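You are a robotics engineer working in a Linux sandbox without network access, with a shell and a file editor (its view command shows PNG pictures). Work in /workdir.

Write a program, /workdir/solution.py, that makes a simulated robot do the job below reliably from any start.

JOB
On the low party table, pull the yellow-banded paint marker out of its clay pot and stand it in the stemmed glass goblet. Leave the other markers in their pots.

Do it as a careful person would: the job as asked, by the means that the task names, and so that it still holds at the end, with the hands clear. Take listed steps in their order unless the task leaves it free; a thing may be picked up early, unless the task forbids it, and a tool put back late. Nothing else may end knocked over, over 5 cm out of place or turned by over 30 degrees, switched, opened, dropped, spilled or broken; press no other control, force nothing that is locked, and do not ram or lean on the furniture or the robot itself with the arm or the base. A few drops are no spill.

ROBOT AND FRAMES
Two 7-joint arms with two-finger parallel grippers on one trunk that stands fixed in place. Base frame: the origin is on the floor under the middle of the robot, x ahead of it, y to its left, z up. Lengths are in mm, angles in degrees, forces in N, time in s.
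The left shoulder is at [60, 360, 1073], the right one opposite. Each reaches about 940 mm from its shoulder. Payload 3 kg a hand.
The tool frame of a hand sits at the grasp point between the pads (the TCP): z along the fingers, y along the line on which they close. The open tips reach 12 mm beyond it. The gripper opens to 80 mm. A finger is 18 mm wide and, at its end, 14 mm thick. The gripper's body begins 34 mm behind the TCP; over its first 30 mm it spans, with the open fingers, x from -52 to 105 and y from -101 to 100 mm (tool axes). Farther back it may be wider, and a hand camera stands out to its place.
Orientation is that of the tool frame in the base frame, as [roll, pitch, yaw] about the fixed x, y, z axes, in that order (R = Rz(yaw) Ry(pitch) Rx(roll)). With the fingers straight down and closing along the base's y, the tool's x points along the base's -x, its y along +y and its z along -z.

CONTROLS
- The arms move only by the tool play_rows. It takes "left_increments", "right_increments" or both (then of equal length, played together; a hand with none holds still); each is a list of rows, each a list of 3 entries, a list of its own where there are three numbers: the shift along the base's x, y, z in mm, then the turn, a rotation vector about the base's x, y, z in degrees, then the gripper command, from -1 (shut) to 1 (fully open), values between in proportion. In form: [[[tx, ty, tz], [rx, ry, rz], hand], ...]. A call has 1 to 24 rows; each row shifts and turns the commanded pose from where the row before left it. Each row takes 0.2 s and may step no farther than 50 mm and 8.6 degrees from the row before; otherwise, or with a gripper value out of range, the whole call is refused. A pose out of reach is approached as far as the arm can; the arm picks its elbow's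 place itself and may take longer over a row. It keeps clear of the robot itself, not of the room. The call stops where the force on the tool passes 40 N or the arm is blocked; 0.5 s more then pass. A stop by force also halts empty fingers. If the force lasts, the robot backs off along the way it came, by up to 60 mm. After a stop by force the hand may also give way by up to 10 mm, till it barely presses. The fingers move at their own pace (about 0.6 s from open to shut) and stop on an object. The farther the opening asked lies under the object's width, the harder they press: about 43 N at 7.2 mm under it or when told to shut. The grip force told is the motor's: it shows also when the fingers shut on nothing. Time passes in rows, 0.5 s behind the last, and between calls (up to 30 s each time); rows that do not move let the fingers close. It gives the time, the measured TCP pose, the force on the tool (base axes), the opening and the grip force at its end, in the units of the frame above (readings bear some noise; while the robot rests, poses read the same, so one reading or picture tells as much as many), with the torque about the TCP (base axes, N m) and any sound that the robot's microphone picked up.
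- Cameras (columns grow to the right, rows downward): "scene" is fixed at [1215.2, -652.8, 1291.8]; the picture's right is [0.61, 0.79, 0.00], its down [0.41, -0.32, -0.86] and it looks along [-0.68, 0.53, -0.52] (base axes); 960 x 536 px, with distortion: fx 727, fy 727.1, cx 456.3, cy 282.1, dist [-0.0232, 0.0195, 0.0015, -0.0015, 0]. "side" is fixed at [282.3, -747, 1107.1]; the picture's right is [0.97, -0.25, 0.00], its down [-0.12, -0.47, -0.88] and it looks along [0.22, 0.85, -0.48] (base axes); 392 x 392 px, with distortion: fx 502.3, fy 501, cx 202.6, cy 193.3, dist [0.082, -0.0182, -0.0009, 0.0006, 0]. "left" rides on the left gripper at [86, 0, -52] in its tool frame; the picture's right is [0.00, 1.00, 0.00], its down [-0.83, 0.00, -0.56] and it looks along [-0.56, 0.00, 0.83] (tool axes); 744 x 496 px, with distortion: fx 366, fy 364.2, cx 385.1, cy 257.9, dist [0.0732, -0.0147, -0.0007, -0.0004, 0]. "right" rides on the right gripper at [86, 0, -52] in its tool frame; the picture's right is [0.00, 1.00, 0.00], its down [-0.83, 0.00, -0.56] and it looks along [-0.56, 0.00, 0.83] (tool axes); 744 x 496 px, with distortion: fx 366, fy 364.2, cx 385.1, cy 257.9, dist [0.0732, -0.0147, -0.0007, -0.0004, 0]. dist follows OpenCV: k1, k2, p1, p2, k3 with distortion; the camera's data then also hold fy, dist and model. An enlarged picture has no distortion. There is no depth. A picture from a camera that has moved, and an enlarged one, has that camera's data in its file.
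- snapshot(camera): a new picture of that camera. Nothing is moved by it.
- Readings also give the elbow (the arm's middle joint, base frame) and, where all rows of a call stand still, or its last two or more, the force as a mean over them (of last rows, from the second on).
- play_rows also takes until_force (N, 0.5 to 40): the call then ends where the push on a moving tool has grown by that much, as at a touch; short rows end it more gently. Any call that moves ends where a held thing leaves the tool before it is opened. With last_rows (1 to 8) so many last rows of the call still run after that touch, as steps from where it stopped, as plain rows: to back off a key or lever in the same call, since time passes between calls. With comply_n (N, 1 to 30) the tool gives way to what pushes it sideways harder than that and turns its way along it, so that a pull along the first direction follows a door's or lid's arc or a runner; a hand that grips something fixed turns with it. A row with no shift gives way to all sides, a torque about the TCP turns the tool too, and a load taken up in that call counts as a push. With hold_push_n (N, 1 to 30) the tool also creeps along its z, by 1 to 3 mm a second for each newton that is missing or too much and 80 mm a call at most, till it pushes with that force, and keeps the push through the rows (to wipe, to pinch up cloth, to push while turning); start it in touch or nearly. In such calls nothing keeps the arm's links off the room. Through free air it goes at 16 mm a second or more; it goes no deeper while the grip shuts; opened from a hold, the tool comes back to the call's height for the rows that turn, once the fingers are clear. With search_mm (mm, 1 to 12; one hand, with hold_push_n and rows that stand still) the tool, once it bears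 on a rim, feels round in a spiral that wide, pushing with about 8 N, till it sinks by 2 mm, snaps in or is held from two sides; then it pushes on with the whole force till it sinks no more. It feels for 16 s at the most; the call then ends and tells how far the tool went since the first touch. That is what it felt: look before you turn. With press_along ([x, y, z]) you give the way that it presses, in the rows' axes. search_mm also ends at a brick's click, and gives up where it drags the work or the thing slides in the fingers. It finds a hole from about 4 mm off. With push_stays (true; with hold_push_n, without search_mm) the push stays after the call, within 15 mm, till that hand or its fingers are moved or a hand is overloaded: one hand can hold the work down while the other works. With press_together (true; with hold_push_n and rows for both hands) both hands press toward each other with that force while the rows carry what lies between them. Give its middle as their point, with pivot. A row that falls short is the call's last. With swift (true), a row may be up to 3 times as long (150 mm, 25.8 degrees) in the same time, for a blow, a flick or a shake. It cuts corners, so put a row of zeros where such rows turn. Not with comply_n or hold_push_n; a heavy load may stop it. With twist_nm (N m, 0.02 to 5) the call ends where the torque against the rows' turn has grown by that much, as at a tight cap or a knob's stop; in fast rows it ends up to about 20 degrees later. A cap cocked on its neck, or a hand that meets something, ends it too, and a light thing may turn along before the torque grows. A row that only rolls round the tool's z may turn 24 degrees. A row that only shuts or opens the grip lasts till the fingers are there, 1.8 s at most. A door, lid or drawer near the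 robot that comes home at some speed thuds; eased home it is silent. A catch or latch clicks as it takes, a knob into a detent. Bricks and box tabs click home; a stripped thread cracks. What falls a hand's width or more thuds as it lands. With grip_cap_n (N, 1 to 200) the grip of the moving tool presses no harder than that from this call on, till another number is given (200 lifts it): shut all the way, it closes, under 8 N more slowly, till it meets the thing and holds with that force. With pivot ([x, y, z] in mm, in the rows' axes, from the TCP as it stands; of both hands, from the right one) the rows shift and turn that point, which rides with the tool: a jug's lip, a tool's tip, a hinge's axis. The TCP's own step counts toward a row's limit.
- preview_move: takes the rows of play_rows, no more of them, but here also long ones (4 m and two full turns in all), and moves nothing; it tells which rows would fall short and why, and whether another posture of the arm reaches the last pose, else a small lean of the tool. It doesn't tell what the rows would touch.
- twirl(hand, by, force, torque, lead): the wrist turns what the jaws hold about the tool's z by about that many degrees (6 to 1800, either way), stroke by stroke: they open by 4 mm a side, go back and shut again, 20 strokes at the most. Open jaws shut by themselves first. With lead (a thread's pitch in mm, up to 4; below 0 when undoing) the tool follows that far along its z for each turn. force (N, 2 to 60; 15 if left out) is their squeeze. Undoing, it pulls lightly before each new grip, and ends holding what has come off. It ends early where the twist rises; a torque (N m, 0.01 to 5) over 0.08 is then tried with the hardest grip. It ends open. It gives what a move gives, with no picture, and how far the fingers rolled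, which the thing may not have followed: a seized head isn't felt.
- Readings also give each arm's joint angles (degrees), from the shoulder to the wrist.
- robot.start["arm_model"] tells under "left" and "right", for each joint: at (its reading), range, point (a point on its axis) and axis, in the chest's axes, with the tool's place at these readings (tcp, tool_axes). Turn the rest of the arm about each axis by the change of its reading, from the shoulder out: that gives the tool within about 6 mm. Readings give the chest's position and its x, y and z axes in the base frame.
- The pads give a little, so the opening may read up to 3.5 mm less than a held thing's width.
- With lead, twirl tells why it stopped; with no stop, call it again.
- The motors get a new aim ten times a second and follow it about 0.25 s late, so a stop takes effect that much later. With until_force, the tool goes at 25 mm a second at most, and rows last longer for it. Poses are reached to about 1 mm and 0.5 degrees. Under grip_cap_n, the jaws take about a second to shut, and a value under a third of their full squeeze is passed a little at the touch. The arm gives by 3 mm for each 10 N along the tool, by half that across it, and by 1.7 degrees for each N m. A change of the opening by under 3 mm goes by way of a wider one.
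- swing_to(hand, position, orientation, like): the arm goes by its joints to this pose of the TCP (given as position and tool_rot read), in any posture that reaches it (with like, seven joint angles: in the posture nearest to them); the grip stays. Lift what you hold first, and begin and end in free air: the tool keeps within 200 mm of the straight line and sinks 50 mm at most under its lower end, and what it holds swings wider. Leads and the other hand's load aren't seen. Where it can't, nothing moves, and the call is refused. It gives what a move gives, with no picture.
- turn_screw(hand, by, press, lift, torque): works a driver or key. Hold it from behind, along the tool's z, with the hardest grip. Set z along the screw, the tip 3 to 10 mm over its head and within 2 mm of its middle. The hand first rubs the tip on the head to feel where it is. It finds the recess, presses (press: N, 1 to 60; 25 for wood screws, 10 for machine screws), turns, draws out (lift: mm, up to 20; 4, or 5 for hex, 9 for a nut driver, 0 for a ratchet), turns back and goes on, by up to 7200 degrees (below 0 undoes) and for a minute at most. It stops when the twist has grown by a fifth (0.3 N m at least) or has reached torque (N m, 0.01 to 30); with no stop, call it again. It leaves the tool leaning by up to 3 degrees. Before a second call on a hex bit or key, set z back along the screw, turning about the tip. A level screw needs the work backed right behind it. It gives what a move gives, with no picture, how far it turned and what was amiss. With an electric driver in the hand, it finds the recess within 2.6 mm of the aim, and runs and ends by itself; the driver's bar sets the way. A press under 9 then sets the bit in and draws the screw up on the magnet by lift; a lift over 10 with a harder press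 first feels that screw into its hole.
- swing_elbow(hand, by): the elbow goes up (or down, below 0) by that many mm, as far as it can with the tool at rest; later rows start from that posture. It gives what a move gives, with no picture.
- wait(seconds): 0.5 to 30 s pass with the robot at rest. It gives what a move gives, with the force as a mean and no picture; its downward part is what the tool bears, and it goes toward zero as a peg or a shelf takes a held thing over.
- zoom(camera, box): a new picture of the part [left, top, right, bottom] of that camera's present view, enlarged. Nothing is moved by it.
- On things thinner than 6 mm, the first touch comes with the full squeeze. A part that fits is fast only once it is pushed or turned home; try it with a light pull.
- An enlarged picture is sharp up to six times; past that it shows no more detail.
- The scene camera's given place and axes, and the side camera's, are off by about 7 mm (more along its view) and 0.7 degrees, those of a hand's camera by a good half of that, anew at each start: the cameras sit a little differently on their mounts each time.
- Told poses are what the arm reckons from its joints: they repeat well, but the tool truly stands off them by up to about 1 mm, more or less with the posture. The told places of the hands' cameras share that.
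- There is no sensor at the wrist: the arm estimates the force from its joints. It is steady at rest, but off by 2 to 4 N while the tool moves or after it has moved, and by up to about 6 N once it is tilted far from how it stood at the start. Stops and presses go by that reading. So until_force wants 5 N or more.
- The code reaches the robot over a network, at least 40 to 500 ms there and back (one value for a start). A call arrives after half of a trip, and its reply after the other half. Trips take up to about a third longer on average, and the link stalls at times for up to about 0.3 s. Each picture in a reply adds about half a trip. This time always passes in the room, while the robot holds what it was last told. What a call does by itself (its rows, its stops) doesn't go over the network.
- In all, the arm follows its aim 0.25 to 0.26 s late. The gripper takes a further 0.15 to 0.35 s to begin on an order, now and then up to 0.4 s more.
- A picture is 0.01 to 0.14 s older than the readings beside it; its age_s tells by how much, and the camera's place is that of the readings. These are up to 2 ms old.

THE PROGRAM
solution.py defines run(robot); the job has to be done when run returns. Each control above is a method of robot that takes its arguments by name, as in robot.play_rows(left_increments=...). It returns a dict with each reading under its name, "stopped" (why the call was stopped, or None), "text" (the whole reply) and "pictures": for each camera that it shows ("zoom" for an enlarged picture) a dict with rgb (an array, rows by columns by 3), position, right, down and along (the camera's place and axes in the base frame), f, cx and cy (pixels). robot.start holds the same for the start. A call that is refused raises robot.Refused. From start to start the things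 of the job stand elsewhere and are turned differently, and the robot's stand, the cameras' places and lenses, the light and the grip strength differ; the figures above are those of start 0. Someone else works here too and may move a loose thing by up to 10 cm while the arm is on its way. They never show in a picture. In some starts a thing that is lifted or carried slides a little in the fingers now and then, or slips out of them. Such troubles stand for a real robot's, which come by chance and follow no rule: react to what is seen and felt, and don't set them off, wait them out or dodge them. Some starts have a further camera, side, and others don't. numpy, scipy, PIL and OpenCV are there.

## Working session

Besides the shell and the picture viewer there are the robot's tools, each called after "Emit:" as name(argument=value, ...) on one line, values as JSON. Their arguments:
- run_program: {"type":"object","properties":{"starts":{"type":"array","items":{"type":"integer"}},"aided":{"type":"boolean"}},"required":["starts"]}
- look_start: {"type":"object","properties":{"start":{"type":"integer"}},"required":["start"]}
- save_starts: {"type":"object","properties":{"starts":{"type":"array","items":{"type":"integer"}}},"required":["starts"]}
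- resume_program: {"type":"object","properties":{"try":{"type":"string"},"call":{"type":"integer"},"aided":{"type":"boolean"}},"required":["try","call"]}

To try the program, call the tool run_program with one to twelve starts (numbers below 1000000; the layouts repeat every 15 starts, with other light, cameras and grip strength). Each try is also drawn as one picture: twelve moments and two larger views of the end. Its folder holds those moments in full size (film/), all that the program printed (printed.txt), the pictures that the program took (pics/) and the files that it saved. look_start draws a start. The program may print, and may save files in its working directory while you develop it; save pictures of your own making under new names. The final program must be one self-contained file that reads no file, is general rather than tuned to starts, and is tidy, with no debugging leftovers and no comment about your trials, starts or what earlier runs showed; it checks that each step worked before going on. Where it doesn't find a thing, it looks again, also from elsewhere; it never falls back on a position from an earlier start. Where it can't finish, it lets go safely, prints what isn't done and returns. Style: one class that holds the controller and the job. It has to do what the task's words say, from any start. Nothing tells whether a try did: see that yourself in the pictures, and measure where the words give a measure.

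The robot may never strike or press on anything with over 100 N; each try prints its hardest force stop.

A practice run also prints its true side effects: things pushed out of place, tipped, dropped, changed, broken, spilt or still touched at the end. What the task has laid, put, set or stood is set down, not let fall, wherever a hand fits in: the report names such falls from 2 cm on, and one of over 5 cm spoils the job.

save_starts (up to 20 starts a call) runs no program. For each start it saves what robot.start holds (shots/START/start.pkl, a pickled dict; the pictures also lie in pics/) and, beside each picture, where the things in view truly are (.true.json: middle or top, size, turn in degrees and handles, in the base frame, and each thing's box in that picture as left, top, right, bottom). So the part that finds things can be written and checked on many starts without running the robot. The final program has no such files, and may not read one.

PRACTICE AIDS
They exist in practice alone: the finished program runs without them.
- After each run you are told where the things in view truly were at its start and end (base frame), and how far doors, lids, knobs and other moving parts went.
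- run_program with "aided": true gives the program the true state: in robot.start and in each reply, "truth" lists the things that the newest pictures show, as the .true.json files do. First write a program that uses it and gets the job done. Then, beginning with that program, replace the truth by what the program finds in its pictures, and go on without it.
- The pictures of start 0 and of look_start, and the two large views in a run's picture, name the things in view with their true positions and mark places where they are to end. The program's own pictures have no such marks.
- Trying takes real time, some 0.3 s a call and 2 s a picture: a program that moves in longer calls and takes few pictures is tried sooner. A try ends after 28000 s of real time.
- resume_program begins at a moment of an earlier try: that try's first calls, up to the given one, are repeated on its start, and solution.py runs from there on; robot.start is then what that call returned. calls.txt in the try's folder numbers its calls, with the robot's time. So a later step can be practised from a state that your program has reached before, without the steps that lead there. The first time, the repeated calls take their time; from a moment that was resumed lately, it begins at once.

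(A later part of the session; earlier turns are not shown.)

Emit:
run_program(starts=[990013,765014,555000,87007,621010,48003,372009,144002])

```text
start 990013: the program ran to its end; ended at 94 s after 68 calls; force stops 0; side effects: none; picture: runs/018_start990013/film.png
truly, at the start (base frame, mm): yellow-banded paint marker middle [461.0, -65.0, 474.0], turned 89.0 degrees; glass goblet middle [592.0, 80.0, 490.0], turned -41.0 degrees; flip lid middle [525.0, 303.0, 548.0], turned to -0.0 degrees (shut 0.0, open 150.0); flip lid middle [473.0, 257.0, 548.0], turned to -0.0 degrees (shut 0.0, open 150.0); flip lid middle [490.0, 289.0, 548.0], turned to -0.0 degrees (shut 0.0, open 150.0); flip lid middle [524.0, 341.0, 548.0], turned to -0.0 degrees (shut 0.0, open 150.0); flip lid middle [437.0, 261.0, 548.0], turned to -0.0 degrees (shut 0.0, open 150.0); flip lid middle [457.0, 318.0, 548.0], turned to -0.0 degrees (shut 0.0, open 150.0); flip lid middle [483.0, 344.0, 548.0], turned to -0.0 degrees (shut 0.0, open 150.0); flip lid middle [551.0, 369.0, 548.0], turned to -0.0 degrees (shut 0.0, open 150.0); flip lid middle [428.0, 297.0, 548.0], turned to -0.0 degrees (shut 0.0, open 150.0); flip lid middle [510.0, 380.0, 548.0], turned to -0.0 degrees (shut 0.0, open 150.0); flip lid middle [400.0, 255.0, 548.0], turned to -0.0 degrees (shut 0.0, open 150.0); flip lid middle [442.0, 363.0, 548.0], turned to -0.0 degrees (shut 0.0, open 150.0); flip lid middle [386.0, 286.0, 548.0], turned to -0.0 degrees (shut 0.0, open 150.0); flip lid middle [540.0, 408.0, 548.0], turned to -0.0 degrees (shut 0.0, open 150.0)
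truly, at the end (base frame, mm): yellow-banded paint marker middle [594.0, 78.0, 532.0], turned 75.0 degrees; glass goblet middle [592.0, 80.0, 490.0], turned -41.0 degrees; carnation posy middle [407.0, 643.0, 603.0], turned 90.0 degrees; glass bud vase middle [386.0, 1.0, 526.0], turned 90.0 degrees; purple-banded paint marker middle [505.0, -79.0, 474.0], turned 91.0 degrees; pink-banded paint marker middle [430.0, -107.0, 474.0], turned 90.0 degrees; black-banded paint marker middle [440.0, -115.0, 472.0], turned 94.0 degrees; red-banded paint marker middle [442.0, -131.0, 474.0], turned 91.0 degrees; orange-banded paint marker middle [504.0, -127.0, 475.0], turned 89.0 degrees; teal-banded paint marker middle [461.0, -142.0, 474.0], turned 91.0 degrees; blue-banded paint marker middle [487.0, -141.0, 474.0], turned 88.0 degrees; flameless candle middle [478.0, 110.0, 473.0], turned -120.0 degrees; flip lid middle [473.0, 257.0, 548.0], turned to -0.0 degrees (shut 0.0, open 150.0); flip lid middle [400.0, 255.0, 548.0], turned to -0.0 degrees (shut 0.0, open 150.0); flip lid middle [437.0, 261.0, 548.0], turned to -0.0 degrees (shut 0.0, open 150.0); medium clay pot middle [472.0, -103.0, 453.0], turned 126.0 degrees
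truly, parts that move: flip lid turns from 0 (shut) to 150 (open) degrees: -0 at the start, -0 to -0 on the way, -0 at the end; flip lid turns from 0 (shut) to 150 (open) degrees: -0 at the start, -0 to -0 on the way, -0 at the end; flip lid turns from 0 (shut) to 150 (open) degrees: -0 at the start, -0 to -0 on the way, -0 at the end; flip lid turns from 0 (shut) to 150 (open) degrees: -0 at the start, -0 to -0 on the way, -0 at the end; flip lid turns from 0 (shut) to 150 (open) degrees: -0 at the start, -0 to -0 on the way, -0 at the end; flip lid turns from 0 (shut) to 150 (open) degrees: -0 at the start, -0 to -0 on the way, -0 at the end; flip lid turns from 0 (shut) to 150 (open) degrees: -0 at the start, -0 to -0 on the way, -0 at the end; flip lid turns from 0 (shut) to 150 (open) degrees: -0 at the start, -0 to -0 on the way, -0 at the end
The yellow-banded marker stands in the goblet.

start 765014: the program ran to its end; ended at 85 s after 68 calls; force stops 0; side effects: none; picture: runs/018_start765014/film.png
truly, at the start (base frame, mm): yellow-banded paint marker middle [461.0, -65.0, 474.0], turned 89.0 degrees; glass goblet middle [569.0, 62.0, 490.0], turned -91.0 degrees; flip lid middle [525.0, 303.0, 548.0], turned to -0.0 degrees (shut 0.0, open 150.0); flip lid middle [524.0, 341.0, 548.0], turned to -0.0 degrees (shut 0.0, open 150.0); flip lid middle [551.0, 369.0, 548.0], turned to -0.0 degrees (shut 0.0, open 150.0); flip lid middle [490.0, 289.0, 548.0], turned to -0.0 degrees (shut 0.0, open 150.0); flip lid middle [473.0, 257.0, 548.0], turned to -0.0 degrees (shut 0.0, open 150.0); flip lid middle [483.0, 344.0, 548.0], turned to -0.0 degrees (shut 0.0, open 150.0); flip lid middle [510.0, 380.0, 548.0], turned to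 -0.0 degrees (shut 0.0, open 150.0); flip lid middle [457.0, 318.0, 548.0], turned to -0.0 degrees (shut 0.0, open 150.0); flip lid middle [540.0, 408.0, 548.0], turned to -0.0 degrees (shut 0.0, open 150.0); flip lid middle [437.0, 261.0, 548.0], turned to -0.0 degrees (shut 0.0, open 150.0); flip lid middle [428.0, 297.0, 548.0], turned to -0.0 degrees (shut 0.0, open 150.0); flip lid middle [474.0, 392.0, 548.0], turned to -0.0 degrees (shut 0.0, open 150.0); flip lid middle [500.0, 417.0, 548.0], turned to -0.0 degrees (shut 0.0, open 150.0); flip lid middle [442.0, 363.0, 548.0], turned to -0.0 degrees (shut 0.0, open 150.0)
truly, at the end (base frame, mm): yellow-banded paint marker middle [571.0, 59.0, 532.0], turned 105.0 degrees; glass goblet middle [569.0, 62.0, 490.0], turned -91.0 degrees; carnation posy middle [407.0, 643.0, 603.0], turned 90.0 degrees; glass bud vase middle [386.0, 1.0, 526.0], turned 90.0 degrees; pink-banded paint marker middle [430.0, -107.0, 474.0], turned 90.0 degrees; purple-banded paint marker middle [505.0, -79.0, 474.0], turned 91.0 degrees; black-banded paint marker middle [440.0, -115.0, 472.0], turned 94.0 degrees; red-banded paint marker middle [442.0, -131.0, 474.0], turned 91.0 degrees; teal-banded paint marker middle [461.0, -142.0, 474.0], turned 91.0 degrees; orange-banded paint marker middle [504.0, -127.0, 475.0], turned 89.0 degrees; blue-banded paint marker middle [487.0, -141.0, 474.0], turned 88.0 degrees; flameless candle middle [478.0, 110.0, 473.0], turned -120.0 degrees; flip lid middle [400.0, 255.0, 548.0], turned to -0.0 degrees (shut 0.0, open 150.0); medium clay pot middle [472.0, -103.0, 453.0], turned 126.0 degrees; flip lid middle [473.0, 257.0, 548.0], turned to -0.0 degrees (shut 0.0, open 150.0); flip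 lid middle [437.0, 261.0, 548.0], turned to -0.0 degrees (shut 0.0, open 150.0)
truly, parts that move: flip lid turns from 0 (shut) to 150 (open) degrees: -0 at the start, -0 to -0 on the way, -0 at the end; flip lid turns from 0 (shut) to 150 (open) degrees: -0 at the start, -0 to -0 on the way, -0 at the end; flip lid turns from 0 (shut) to 150 (open) degrees: -0 at the start, -0 to -0 on the way, -0 at the end; flip lid turns from 0 (shut) to 150 (open) degrees: -0 at the start, -0 to -0 on the way, -0 at the end; flip lid turns from 0 (shut) to 150 (open) degrees: -0 at the start, -0 to -0 on the way, -0 at the end; flip lid turns from 0 (shut) to 150 (open) degrees: -0 at the start, -0 to -0 on the way, -0 at the end; flip lid turns from 0 (shut) to 150 (open) degrees: -0 at the start, -0 to -0 on the way, -0 at the end; flip lid turns from 0 (shut) to 150 (open) degrees: -0 at the start, -0 to -0 on the way, -0 at the end
The yellow-banded marker stands in the goblet.

start 555000: the program ran to its end; ended at 104 s after 68 calls; force stops 0; side effects: none; picture: runs/018_start555000/film.png
truly, at the start (base frame, mm): yellow-banded paint marker middle [461.0, -115.0, 474.0], turned 89.0 degrees; glass goblet middle [587.0, 28.0, 490.0], turned -29.0 degrees; flip lid middle [525.0, 253.0, 548.0], turned to -0.0 degrees (shut 0.0, open 150.0); flip lid middle [551.0, 319.0, 548.0], turned to -0.0 degrees (shut 0.0, open 150.0); flip lid middle [524.0, 291.0, 548.0], turned to -0.0 degrees (shut 0.0, open 150.0); flip lid middle [490.0, 239.0, 548.0], turned to -0.0 degrees (shut 0.0, open 150.0); flip lid middle [473.0, 207.0, 548.0], turned to -0.0 degrees (shut 0.0, open 150.0); flip lid middle [540.0, 358.0, 548.0], turned to -0.0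 degrees (shut 0.0, open 150.0); flip lid middle [510.0, 330.0, 548.0], turned to -0.0 degrees (shut 0.0, open 150.0); flip lid middle [483.0, 294.0, 548.0], turned to -0.0 degrees (shut 0.0, open 150.0); flip lid middle [457.0, 268.0, 548.0], turned to -0.0 degrees (shut 0.0, open 150.0); flip lid middle [437.0, 211.0, 548.0], turned to -0.0 degrees (shut 0.0, open 150.0); flip lid middle [500.0, 367.0, 548.0], turned to -0.0 degrees (shut 0.0, open 150.0); flip lid middle [429.0, 247.0, 548.0], turned to -0.0 degrees (shut 0.0, open 150.0); flip lid middle [474.0, 342.0, 548.0], turned to -0.0 degrees (shut 0.0, open 150.0); paint bottle middle [525.0, 253.0, 497.0], turned 47.0 degrees
truly, at the end (base frame, mm): yellow-banded paint marker middle [591.0, 23.0, 532.0], turned 76.0 degrees; glass goblet middle [587.0, 28.0, 490.0], turned -29.0 degrees; carnation posy middle [407.0, 593.0, 603.0], turned 90.0 degrees; glass bud vase middle [386.0, -49.0, 526.0], turned 90.0 degrees; purple-banded paint marker middle [505.0, -129.0, 474.0], turned 91.0 degrees; pink-banded paint marker middle [430.0, -157.0, 474.0], turned 90.0 degrees; black-banded paint marker middle [440.0, -165.0, 472.0], turned 94.0 degrees; red-banded paint marker middle [442.0, -181.0, 474.0], turned 91.0 degrees; orange-banded paint marker middle [504.0, -177.0, 475.0], turned 89.0 degrees; teal-banded paint marker middle [461.0, -192.0, 474.0], turned 91.0 degrees; blue-banded paint marker middle [487.0, -191.0, 474.0], turned 88.0 degrees; flameless candle middle [478.0, 60.0, 473.0], turned -120.0 degrees; flip lid middle [400.0, 205.0, 548.0], turned to -0.0 degrees (shut 0.0, open 150.0); flip lid middle [473.0, 207.0, 548.0], turned to -0.0 degrees (shut 0.0, open 150.0); flip lid middle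 [437.0, 211.0, 548.0], turned to -0.0 degrees (shut 0.0, open 150.0); medium clay pot middle [472.0, -153.0, 453.0], turned 126.0 degrees
truly, parts that move: flip lid turns from 0 (shut) to 150 (open) degrees: -0 at the start, -0 to -0 on the way, -0 at the end; flip lid turns from 0 (shut) to 150 (open) degrees: -0 at the start, -0 to -0 on the way, -0 at the end; flip lid turns from 0 (shut) to 150 (open) degrees: -0 at the start, -0 to -0 on the way, -0 at the end; flip lid turns from 0 (shut) to 150 (open) degrees: -0 at the start, -0 to -0 on the way, -0 at the end; flip lid turns from 0 (shut) to 150 (open) degrees: -0 at the start, -0 to -0 on the way, -0 at the end; flip lid turns from 0 (shut) to 150 (open) degrees: -0 at the start, -0 to -0 on the way, -0 at the end; flip lid turns from 0 (shut) to 150 (open) degrees: -0 at the start, -0 to -0 on the way, -0 at the end; flip lid turns from 0 (shut) to 150 (open) degrees: -0 at the start, -0 to -0 on the way, -0 at the end
The yellow-banded marker stands in the goblet.

start 87007: the program ran to its end; ended at 88 s after 69 calls; force stops 0; side effects: none; picture: runs/018_start87007/film.png
truly, at the start (base frame, mm): yellow-banded paint marker middle [511.0, -14.0, 474.0], turned 89.0 degrees; glass goblet middle [641.0, 117.0, 490.0], turned -96.0 degrees; flip lid middle [575.0, 353.0, 548.0], turned to -0.0 degrees (shut 0.0, open 150.0); flip lid middle [540.0, 339.0, 548.0], turned to -0.0 degrees (shut 0.0, open 150.0); flip lid middle [574.0, 391.0, 548.0], turned to -0.0 degrees (shut 0.0, open 150.0); flip lid middle [523.0, 307.0, 548.0], turned to -0.0 degrees (shut 0.0, open 150.0); flip lid middle [533.0, 394.0, 548.0], turned to -0.0 degrees (shut 0.0, open 150.0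); flip lid middle [507.0, 368.0, 548.0], turned to -0.0 degrees (shut 0.0, open 150.0); flip lid middle [601.0, 419.0, 548.0], turned to -0.0 degrees (shut 0.0, open 150.0); flip lid middle [487.0, 311.0, 548.0], turned to -0.0 degrees (shut 0.0, open 150.0); flip lid middle [560.0, 430.0, 548.0], turned to -0.0 degrees (shut 0.0, open 150.0); flip lid middle [478.0, 347.0, 548.0], turned to -0.0 degrees (shut 0.0, open 150.0); flip lid middle [492.0, 413.0, 548.0], turned to -0.0 degrees (shut 0.0, open 150.0); flip lid middle [590.0, 458.0, 548.0], turned to -0.0 degrees (shut 0.0, open 150.0); flip lid middle [524.0, 442.0, 548.0], turned to -0.0 degrees (shut 0.0, open 150.0); flip lid middle [450.0, 305.0, 548.0], turned to -0.0 degrees (shut 0.0, open 150.0)
truly, at the end (base frame, mm): yellow-banded paint marker middle [646.0, 135.0, 531.0], turned 42.0 degrees; glass goblet middle [641.0, 117.0, 490.0], turned -96.0 degrees; carnation posy middle [457.0, 693.0, 603.0], turned 90.0 degrees; glass bud vase middle [436.0, 51.0, 526.0], turned 90.0 degrees; purple-banded paint marker middle [555.0, -29.0, 474.0], turned 91.0 degrees; pink-banded paint marker middle [480.0, -57.0, 474.0], turned 90.0 degrees; black-banded paint marker middle [490.0, -65.0, 472.0], turned 94.0 degrees; red-banded paint marker middle [492.0, -81.0, 474.0], turned 91.0 degrees; orange-banded paint marker middle [554.0, -77.0, 475.0], turned 89.0 degrees; teal-banded paint marker middle [511.0, -92.0, 474.0], turned 91.0 degrees; blue-banded paint marker middle [537.0, -91.0, 474.0], turned 88.0 degrees; flameless candle middle [527.0, 160.0, 473.0], turned -120.0 degrees; flip lid middle [492.0, 541.0, 548.0], turned to -0.0 degrees (shut 0.0, open 150.0); flip lid middle [450.0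, 305.0, 548.0], turned to -0.0 degrees (shut 0.0, open 150.0); flip lid middle [523.0, 307.0, 548.0], turned to -0.0 degrees (shut 0.0, open 150.0); flip lid middle [458.0, 534.0, 548.0], turned to -0.0 degrees (shut 0.0, open 150.0)
truly, parts that move: flip lid turns from 0 (shut) to 150 (open) degrees: -0 at the start, -0 to -0 on the way, -0 at the end; flip lid turns from 0 (shut) to 150 (open) degrees: -0 at the start, -0 to -0 on the way, -0 at the end; flip lid turns from 0 (shut) to 150 (open) degrees: -0 at the start, -0 to -0 on the way, -0 at the end; flip lid turns from 0 (shut) to 150 (open) degrees: -0 at the start, -0 to -0 on the way, -0 at the end; flip lid turns from 0 (shut) to 150 (open) degrees: -0 at the start, -0 to -0 on the way, -0 at the end; flip lid turns from 0 (shut) to 150 (open) degrees: -0 at the start, -0 to -0 on the way, -0 at the end; flip lid turns from 0 (shut) to 150 (open) degrees: -0 at the start, -0 to -0 on the way, -0 at the end; flip lid turns from 0 (shut) to 150 (open) degrees: -0 at the start, -0 to -0 on the way, -0 at the end
The yellow-banded marker stands in the goblet.

start 621010: the program ran to its end; ended at 85 s after 68 calls; force stops 0; side effects: none; picture: runs/018_start621010/film.png
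truly, at the start (base frame, mm): yellow-banded paint marker middle [461.0, -65.0, 474.0], turned 89.0 degrees; glass goblet middle [606.0, 93.0, 490.0], turned -171.0 degrees; flip lid middle [525.0, 303.0, 548.0], turned to -0.0 degrees (shut 0.0, open 150.0); flip lid middle [490.0, 289.0, 548.0], turned to -0.0 degrees (shut 0.0, open 150.0); flip lid middle [473.0, 257.0, 548.0], turned to -0.0 degrees (shut 0.0, open 150.0); flip lid middle [524.0, 341.0, 548.0], turned to -0.0 degrees (shut 0.0, open 150.0); flip lid middle [457.0, 318.0, 548.0], turned to -0.0 degrees (shut 0.0, open 150.0); flip lid middle [483.0, 344.0, 548.0], turned to -0.0 degrees (shut 0.0, open 150.0); flip lid middle [437.0, 261.0, 548.0], turned to -0.0 degrees (shut 0.0, open 150.0); flip lid middle [551.0, 369.0, 548.0], turned to -0.0 degrees (shut 0.0, open 150.0); flip lid middle [429.0, 297.0, 548.0], turned to -0.0 degrees (shut 0.0, open 150.0); flip lid middle [510.0, 380.0, 548.0], turned to -0.0 degrees (shut 0.0, open 150.0); flip lid middle [400.0, 255.0, 548.0], turned to -0.0 degrees (shut 0.0, open 150.0); flip lid middle [442.0, 363.0, 548.0], turned to -0.0 degrees (shut 0.0, open 150.0); flip lid middle [474.0, 392.0, 548.0], turned to -0.0 degrees (shut 0.0, open 150.0); flip lid middle [540.0, 407.0, 548.0], turned to -0.0 degrees (shut 0.0, open 150.0)
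truly, at the end (base frame, mm): yellow-banded paint marker middle [611.0, 86.0, 532.0], turned 60.0 degrees; glass goblet middle [606.0, 93.0, 490.0], turned -171.0 degrees; carnation posy middle [408.0, 643.0, 603.0], turned 90.0 degrees; glass bud vase middle [386.0, 1.0, 526.0], turned 90.0 degrees; purple-banded paint marker middle [504.0, -77.0, 474.0], turned 92.0 degrees; pink-banded paint marker middle [431.0, -107.0, 474.0], turned 92.0 degrees; black-banded paint marker middle [440.0, -115.0, 472.0], turned 95.0 degrees; red-banded paint marker middle [442.0, -130.0, 474.0], turned 92.0 degrees; orange-banded paint marker middle [507.0, -123.0, 475.0], turned 90.0 degrees; teal-banded paint marker middle [457.0, -141.0, 474.0], turned 94.0 degrees; flameless candle middle [478.0, 110.0, 473.0], turned -120.0 degrees; blue-banded paint marker middle [490.0, -139.0, 474.0], turned 90.0 degrees; flip lid middle [473.0, 257.0, 548.0], turned to -0.0 degrees (shut 0.0, open 150.0); flip lid middle [400.0, 255.0, 548.0], turned to -0.0 degrees (shut 0.0, open 150.0); flip lid middle [437.0, 261.0, 548.0], turned to -0.0 degrees (shut 0.0, open 150.0); medium clay pot middle [472.0, -103.0, 453.0], turned 127.0 degrees
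truly, parts that move: flip lid turns from 0 (shut) to 150 (open) degrees: -0 at the start, -0 to -0 on the way, -0 at the end; flip lid turns from 0 (shut) to 150 (open) degrees: -0 at the start, -0 to -0 on the way, -0 at the end; flip lid turns from 0 (shut) to 150 (open) degrees: -0 at the start, -0 to -0 on the way, -0 at the end; flip lid turns from 0 (shut) to 150 (open) degrees: -0 at the start, -0 to -0 on the way, -0 at the end; flip lid turns from 0 (shut) to 150 (open) degrees: -0 at the start, -0 to -0 on the way, -0 at the end; flip lid turns from 0 (shut) to 150 (open) degrees: -0 at the start, -0 to -0 on the way, -0 at the end; flip lid turns from 0 (shut) to 150 (open) degrees: -0 at the start, -0 to -0 on the way, -0 at the end; flip lid turns from 0 (shut) to 150 (open) degrees: -0 at the start, -0 to -0 on the way, -0 at the end
The yellow-banded marker stands in the goblet.

start 48003: the program ran to its end; ended at 97 s after 68 calls; force stops 0; side effects: none; picture: runs/018_start48003/film.png
truly, at the start (base frame, mm): yellow-banded paint marker middle [461.0, -65.0, 474.0], turned 89.0 degrees; glass goblet middle [599.0, 75.0, 490.0], turned 47.0 degrees; flip lid middle [525.0, 303.0, 548.0], turned to -0.0 degrees (shut 0.0, open 150.0); flip lid middle [490.0, 289.0, 548.0], turned to -0.0 degrees (shut 0.0, open 150.0); flip lid middle [524.0, 341.0, 548.0], turned to -0.0 degrees (shut 0.0, open 150.0); flip lid middle [473.0, 257.0, 548.0], turned to -0.0 degrees (shut 0.0, open 150.0); flip lid middle [551.0, 369.0, 548.0], turned to -0.0 degrees (shut 0.0, open 150.0); flip lid middle [483.0, 344.0, 548.0], turned to -0.0 degrees (shut 0.0, open 150.0); flip lid middle [437.0, 261.0, 548.0], turned to -0.0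 degrees (shut 0.0, open 150.0); flip lid middle [457.0, 318.0, 548.0], turned to -0.0 degrees (shut 0.0, open 150.0); flip lid middle [510.0, 380.0, 548.0], turned to -0.0 degrees (shut 0.0, open 150.0); flip lid middle [540.0, 407.0, 548.0], turned to -0.0 degrees (shut 0.0, open 150.0); flip lid middle [429.0, 297.0, 548.0], turned to -0.0 degrees (shut 0.0, open 150.0); paint bottle middle [525.0, 303.0, 497.0], turned 47.0 degrees; flip lid middle [400.0, 255.0, 548.0], turned to -0.0 degrees (shut 0.0, open 150.0); flip lid middle [474.0, 392.0, 548.0], turned to -0.0 degrees (shut 0.0, open 150.0)
truly, at the end (base frame, mm): yellow-banded paint marker middle [600.0, 72.0, 532.0], turned 77.0 degrees; glass goblet middle [599.0, 75.0, 490.0], turned 47.0 degrees; carnation posy middle [408.0, 643.0, 603.0], turned 90.0 degrees; glass bud vase middle [386.0, 1.0, 526.0], turned 90.0 degrees; purple-banded paint marker middle [505.0, -79.0, 474.0], turned 91.0 degrees; pink-banded paint marker middle [430.0, -107.0, 474.0], turned 90.0 degrees; black-banded paint marker middle [440.0, -115.0, 472.0], turned 94.0 degrees; red-banded paint marker middle [442.0, -131.0, 474.0], turned 91.0 degrees; orange-banded paint marker middle [504.0, -127.0, 475.0], turned 89.0 degrees; teal-banded paint marker middle [461.0, -143.0, 474.0], turned 91.0 degrees; blue-banded paint marker middle [487.0, -141.0, 474.0], turned 88.0 degrees; flameless candle middle [478.0, 110.0, 473.0], turned -120.0 degrees; flip lid middle [473.0, 257.0, 548.0], turned to -0.0 degrees (shut 0.0, open 150.0); flip lid middle [400.0, 255.0, 548.0], turned to -0.0 degrees (shut 0.0, open 150.0); flip lid middle [437.0, 261.0, 548.0], turned to -0.0 degrees (shut 0.0, open 150.0); medium clay pot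 middle [471.0, -104.0, 453.0], turned 126.0 degrees
truly, parts that move: flip lid turns from 0 (shut) to 150 (open) degrees: -0 at the start, -0 to -0 on the way, -0 at the end; flip lid turns from 0 (shut) to 150 (open) degrees: -0 at the start, -0 to -0 on the way, -0 at the end; flip lid turns from 0 (shut) to 150 (open) degrees: -0 at the start, -0 to -0 on the way, -0 at the end; flip lid turns from 0 (shut) to 150 (open) degrees: -0 at the start, -0 to -0 on the way, -0 at the end; flip lid turns from 0 (shut) to 150 (open) degrees: -0 at the start, -0 to -0 on the way, -0 at the end; flip lid turns from 0 (shut) to 150 (open) degrees: -0 at the start, -0 to -0 on the way, -0 at the end; flip lid turns from 0 (shut) to 150 (open) degrees: -0 at the start, -0 to -0 on the way, -0 at the end; flip lid turns from 0 (shut) to 150 (open) degrees: -0 at the start, -0 to -0 on the way, -0 at the end
The yellow-banded marker stands in the goblet.

start 372009: the program ran to its end; ended at 97 s after 68 calls; force stops 0; side effects: none; picture: runs/018_start372009/film.png
truly, at the start (base frame, mm): yellow-banded paint marker middle [511.0, -115.0, 474.0], turned 89.0 degrees; glass goblet middle [643.0, 4.0, 490.0], turned 131.0 degrees; flip lid middle [575.0, 253.0, 548.0], turned to -0.0 degrees (shut 0.0, open 150.0); flip lid middle [540.0, 239.0, 548.0], turned to -0.0 degrees (shut 0.0, open 150.0); flip lid middle [523.0, 207.0, 548.0], turned to -0.0 degrees (shut 0.0, open 150.0); flip lid middle [574.0, 291.0, 548.0], turned to -0.0 degrees (shut 0.0, open 150.0); flip lid middle [601.0, 319.0, 548.0], turned to -0.0 degrees (shut 0.0, open 150.0); flip lid middle [533.0, 294.0, 548.0], turned to -0.0 degrees (shut 0.0, open 150.0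); flip lid middle [487.0, 211.0, 548.0], turned to -0.0 degrees (shut 0.0, open 150.0); flip lid middle [507.0, 268.0, 548.0], turned to -0.0 degrees (shut 0.0, open 150.0); flip lid middle [560.0, 330.0, 548.0], turned to -0.0 degrees (shut 0.0, open 150.0); flip lid middle [479.0, 247.0, 548.0], turned to -0.0 degrees (shut 0.0, open 150.0); flip lid middle [590.0, 357.0, 548.0], turned to -0.0 degrees (shut 0.0, open 150.0); teal-banded paint marker middle [511.0, -193.0, 474.0], turned 91.0 degrees; blue-banded paint marker middle [537.0, -191.0, 474.0], turned 88.0 degrees; flip lid middle [450.0, 205.0, 548.0], turned to -0.0 degrees (shut 0.0, open 150.0)
truly, at the end (base frame, mm): yellow-banded paint marker middle [643.0, 2.0, 532.0], turned 61.0 degrees; glass goblet middle [643.0, 4.0, 490.0], turned 131.0 degrees; carnation posy middle [458.0, 593.0, 603.0], turned 90.0 degrees; glass bud vase middle [436.0, -49.0, 526.0], turned 90.0 degrees; purple-banded paint marker middle [555.0, -129.0, 474.0], turned 91.0 degrees; pink-banded paint marker middle [480.0, -157.0, 474.0], turned 90.0 degrees; black-banded paint marker middle [490.0, -165.0, 472.0], turned 94.0 degrees; red-banded paint marker middle [492.0, -181.0, 474.0], turned 91.0 degrees; orange-banded paint marker middle [554.0, -177.0, 475.0], turned 89.0 degrees; teal-banded paint marker middle [511.0, -193.0, 474.0], turned 91.0 degrees; blue-banded paint marker middle [537.0, -191.0, 474.0], turned 88.0 degrees; flameless candle middle [528.0, 60.0, 473.0], turned -120.0 degrees; medium clay pot middle [521.0, -154.0, 453.0], turned 126.0 degrees; flip lid middle [523.0, 207.0, 548.0], turned to -0.0 degrees (shut 0.0, open 150.0); flip lid middle [450.0, 205.0, 548.0], turned to -0.0 degrees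 (shut 0.0, open 150.0); flip lid middle [487.0, 211.0, 548.0], turned to -0.0 degrees (shut 0.0, open 150.0)
truly, parts that move: flip lid turns from 0 (shut) to 150 (open) degrees: -0 at the start, -0 to -0 on the way, -0 at the end; flip lid turns from 0 (shut) to 150 (open) degrees: -0 at the start, -0 to -0 on the way, -0 at the end; flip lid turns from 0 (shut) to 150 (open) degrees: -0 at the start, -0 to -0 on the way, -0 at the end; flip lid turns from 0 (shut) to 150 (open) degrees: -0 at the start, -0 to -0 on the way, -0 at the end; flip lid turns from 0 (shut) to 150 (open) degrees: -0 at the start, -0 to -0 on the way, -0 at the end; flip lid turns from 0 (shut) to 150 (open) degrees: -0 at the start, -0 to -0 on the way, -0 at the end; flip lid turns from 0 (shut) to 150 (open) degrees: -0 at the start, -0 to -0 on the way, -0 at the end; flip lid turns from 0 (shut) to 150 (open) degrees: -0 at the start, -0 to -0 on the way, -0 at the end
The yellow-banded marker stands in the goblet.

start 144002: the program ran to its end; ended at 94 s after 68 calls; force stops 0; side effects: none; picture: runs/018_start144002/film.png
truly, at the start (base frame, mm): yellow-banded paint marker middle [511.0, -114.0, 474.0], turned 89.0 degrees; glass goblet middle [621.0, 52.0, 490.0], turned 5.0 degrees; flip lid middle [575.0, 253.0, 548.0], turned to -0.0 degrees (shut 0.0, open 150.0); flip lid middle [540.0, 239.0, 548.0], turned to -0.0 degrees (shut 0.0, open 150.0); flip lid middle [523.0, 207.0, 548.0], turned to -0.0 degrees (shut 0.0, open 150.0); flip lid middle [574.0, 291.0, 548.0], turned to -0.0 degrees (shut 0.0, open 150.0); flip lid middle [507.0, 268.0, 548.0], turned to -0.0 degrees (shut 0.0, open 150.0); flip lid middle [533.0, 294.0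, 548.0], turned to -0.0 degrees (shut 0.0, open 150.0); flip lid middle [487.0, 211.0, 548.0], turned to -0.0 degrees (shut 0.0, open 150.0); flip lid middle [479.0, 247.0, 548.0], turned to -0.0 degrees (shut 0.0, open 150.0); flip lid middle [601.0, 319.0, 548.0], turned to -0.0 degrees (shut 0.0, open 150.0); flip lid middle [560.0, 330.0, 548.0], turned to -0.0 degrees (shut 0.0, open 150.0); flip lid middle [492.0, 313.0, 548.0], turned to -0.0 degrees (shut 0.0, open 150.0); flip lid middle [450.0, 205.0, 548.0], turned to -0.0 degrees (shut 0.0, open 150.0); flip lid middle [524.0, 342.0, 548.0], turned to -0.0 degrees (shut 0.0, open 150.0); flip lid middle [448.0, 268.0, 548.0], turned to -0.0 degrees (shut 0.0, open 150.0)
truly, at the end (base frame, mm): yellow-banded paint marker middle [624.0, 45.0, 532.0], turned 61.0 degrees; glass goblet middle [621.0, 52.0, 490.0], turned 5.0 degrees; glass bud vase middle [436.0, -49.0, 526.0], turned 90.0 degrees; purple-banded paint marker middle [555.0, -129.0, 474.0], turned 91.0 degrees; pink-banded paint marker middle [480.0, -157.0, 474.0], turned 90.0 degrees; black-banded paint marker middle [490.0, -165.0, 472.0], turned 94.0 degrees; red-banded paint marker middle [492.0, -181.0, 474.0], turned 91.0 degrees; flameless candle middle [528.0, 60.0, 473.0], turned -120.0 degrees; flip lid middle [450.0, 205.0, 548.0], turned to -0.0 degrees (shut 0.0, open 150.0); orange-banded paint marker middle [554.0, -177.0, 475.0], turned 89.0 degrees; teal-banded paint marker middle [511.0, -192.0, 474.0], turned 91.0 degrees; flip lid middle [523.0, 207.0, 548.0], turned to -0.0 degrees (shut 0.0, open 150.0); flip lid middle [487.0, 211.0, 548.0], turned to -0.0 degrees (shut 0.0, open 150.0); blue-banded paint marker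 middle [537.0, -191.0, 474.0], turned 88.0 degrees; medium clay pot middle [522.0, -153.0, 453.0], turned 126.0 degrees; flip lid middle [436.0, 236.0, 548.0], turned to -0.0 degrees (shut 0.0, open 150.0)
truly, parts that move: flip lid turns from 0 (shut) to 150 (open) degrees: -0 at the start, -0 to -0 on the way, -0 at the end; flip lid turns from 0 (shut) to 150 (open) degrees: -0 at the start, -0 to -0 on the way, -0 at the end; flip lid turns from 0 (shut) to 150 (open) degrees: -0 at the start, -0 to -0 on the way, -0 at the end; flip lid turns from 0 (shut) to 150 (open) degrees: -0 at the start, -0 to -0 on the way, -0 at the end; flip lid turns from 0 (shut) to 150 (open) degrees: -0 at the start, -0 to -0 on the way, -0 at the end; flip lid turns from 0 (shut) to 150 (open) degrees: -0 at the start, -0 to -0 on the way, -0 at the end; flip lid turns from 0 (shut) to 150 (open) degrees: -0 at the start, -0 to -0 on the way, -0 at the end; flip lid turns from 0 (shut) to 150 (open) degrees: -0 at the start, -0 to -0 on the way, -0 at the end
The yellow-banded marker stands in the goblet.
```

View /workdir/runs/018_start87007/film.png

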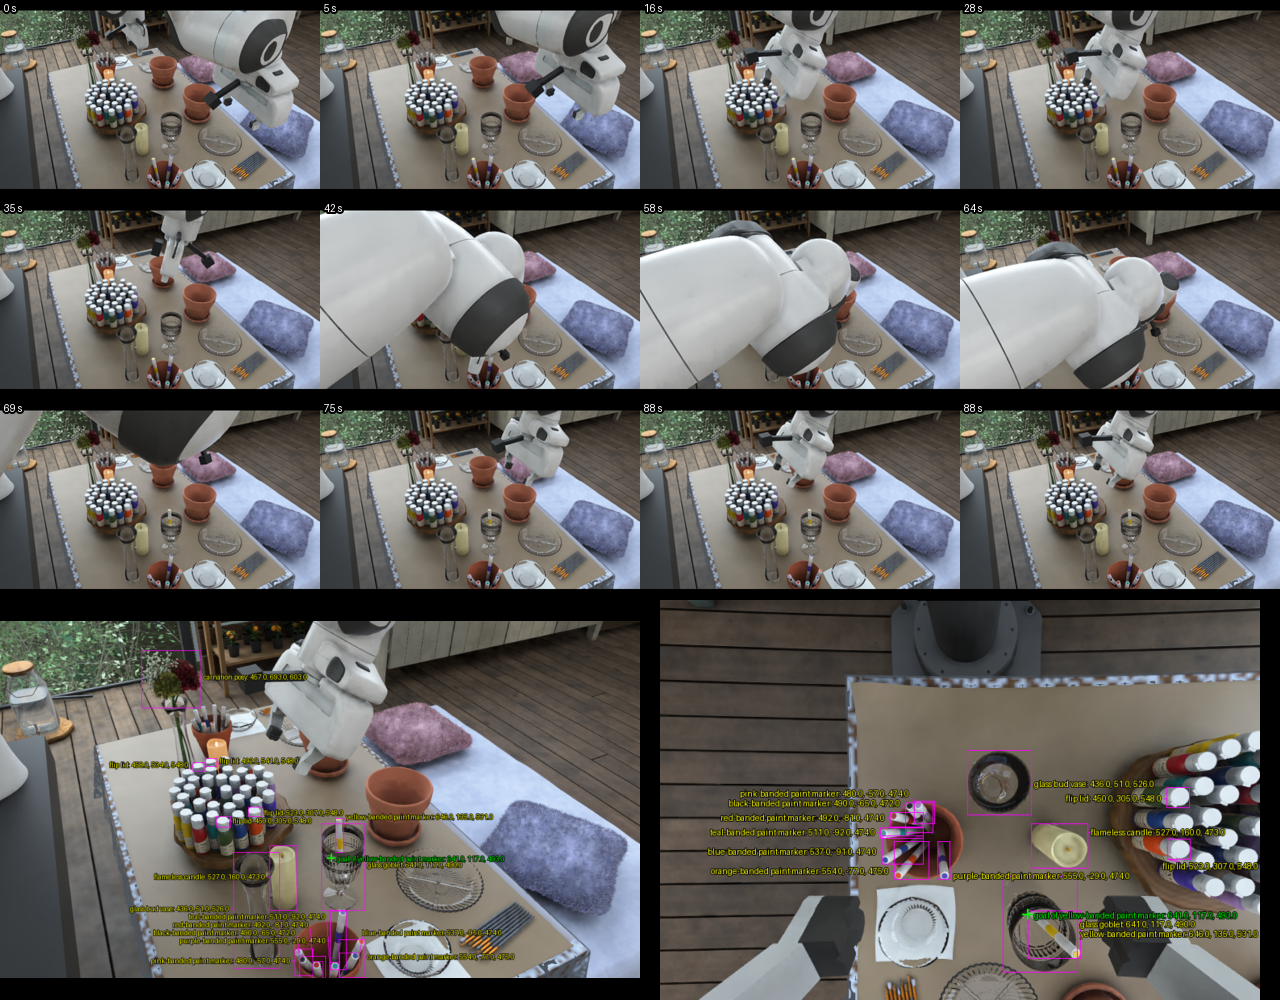

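```bash
cd /workdir; cmp solution.py runs/018_start87007/solution.py && echo identical; grep -nE "open\(|pickle|truth|Logged|Hooked|import os" solution.py; cat runs/01[68]_*/printed.txt | sort | uniq -c
```

```text
identical
      1 Setback: from close by, the marker is not seen in its place.
     20 The yellow-banded marker stands in the goblet.
```

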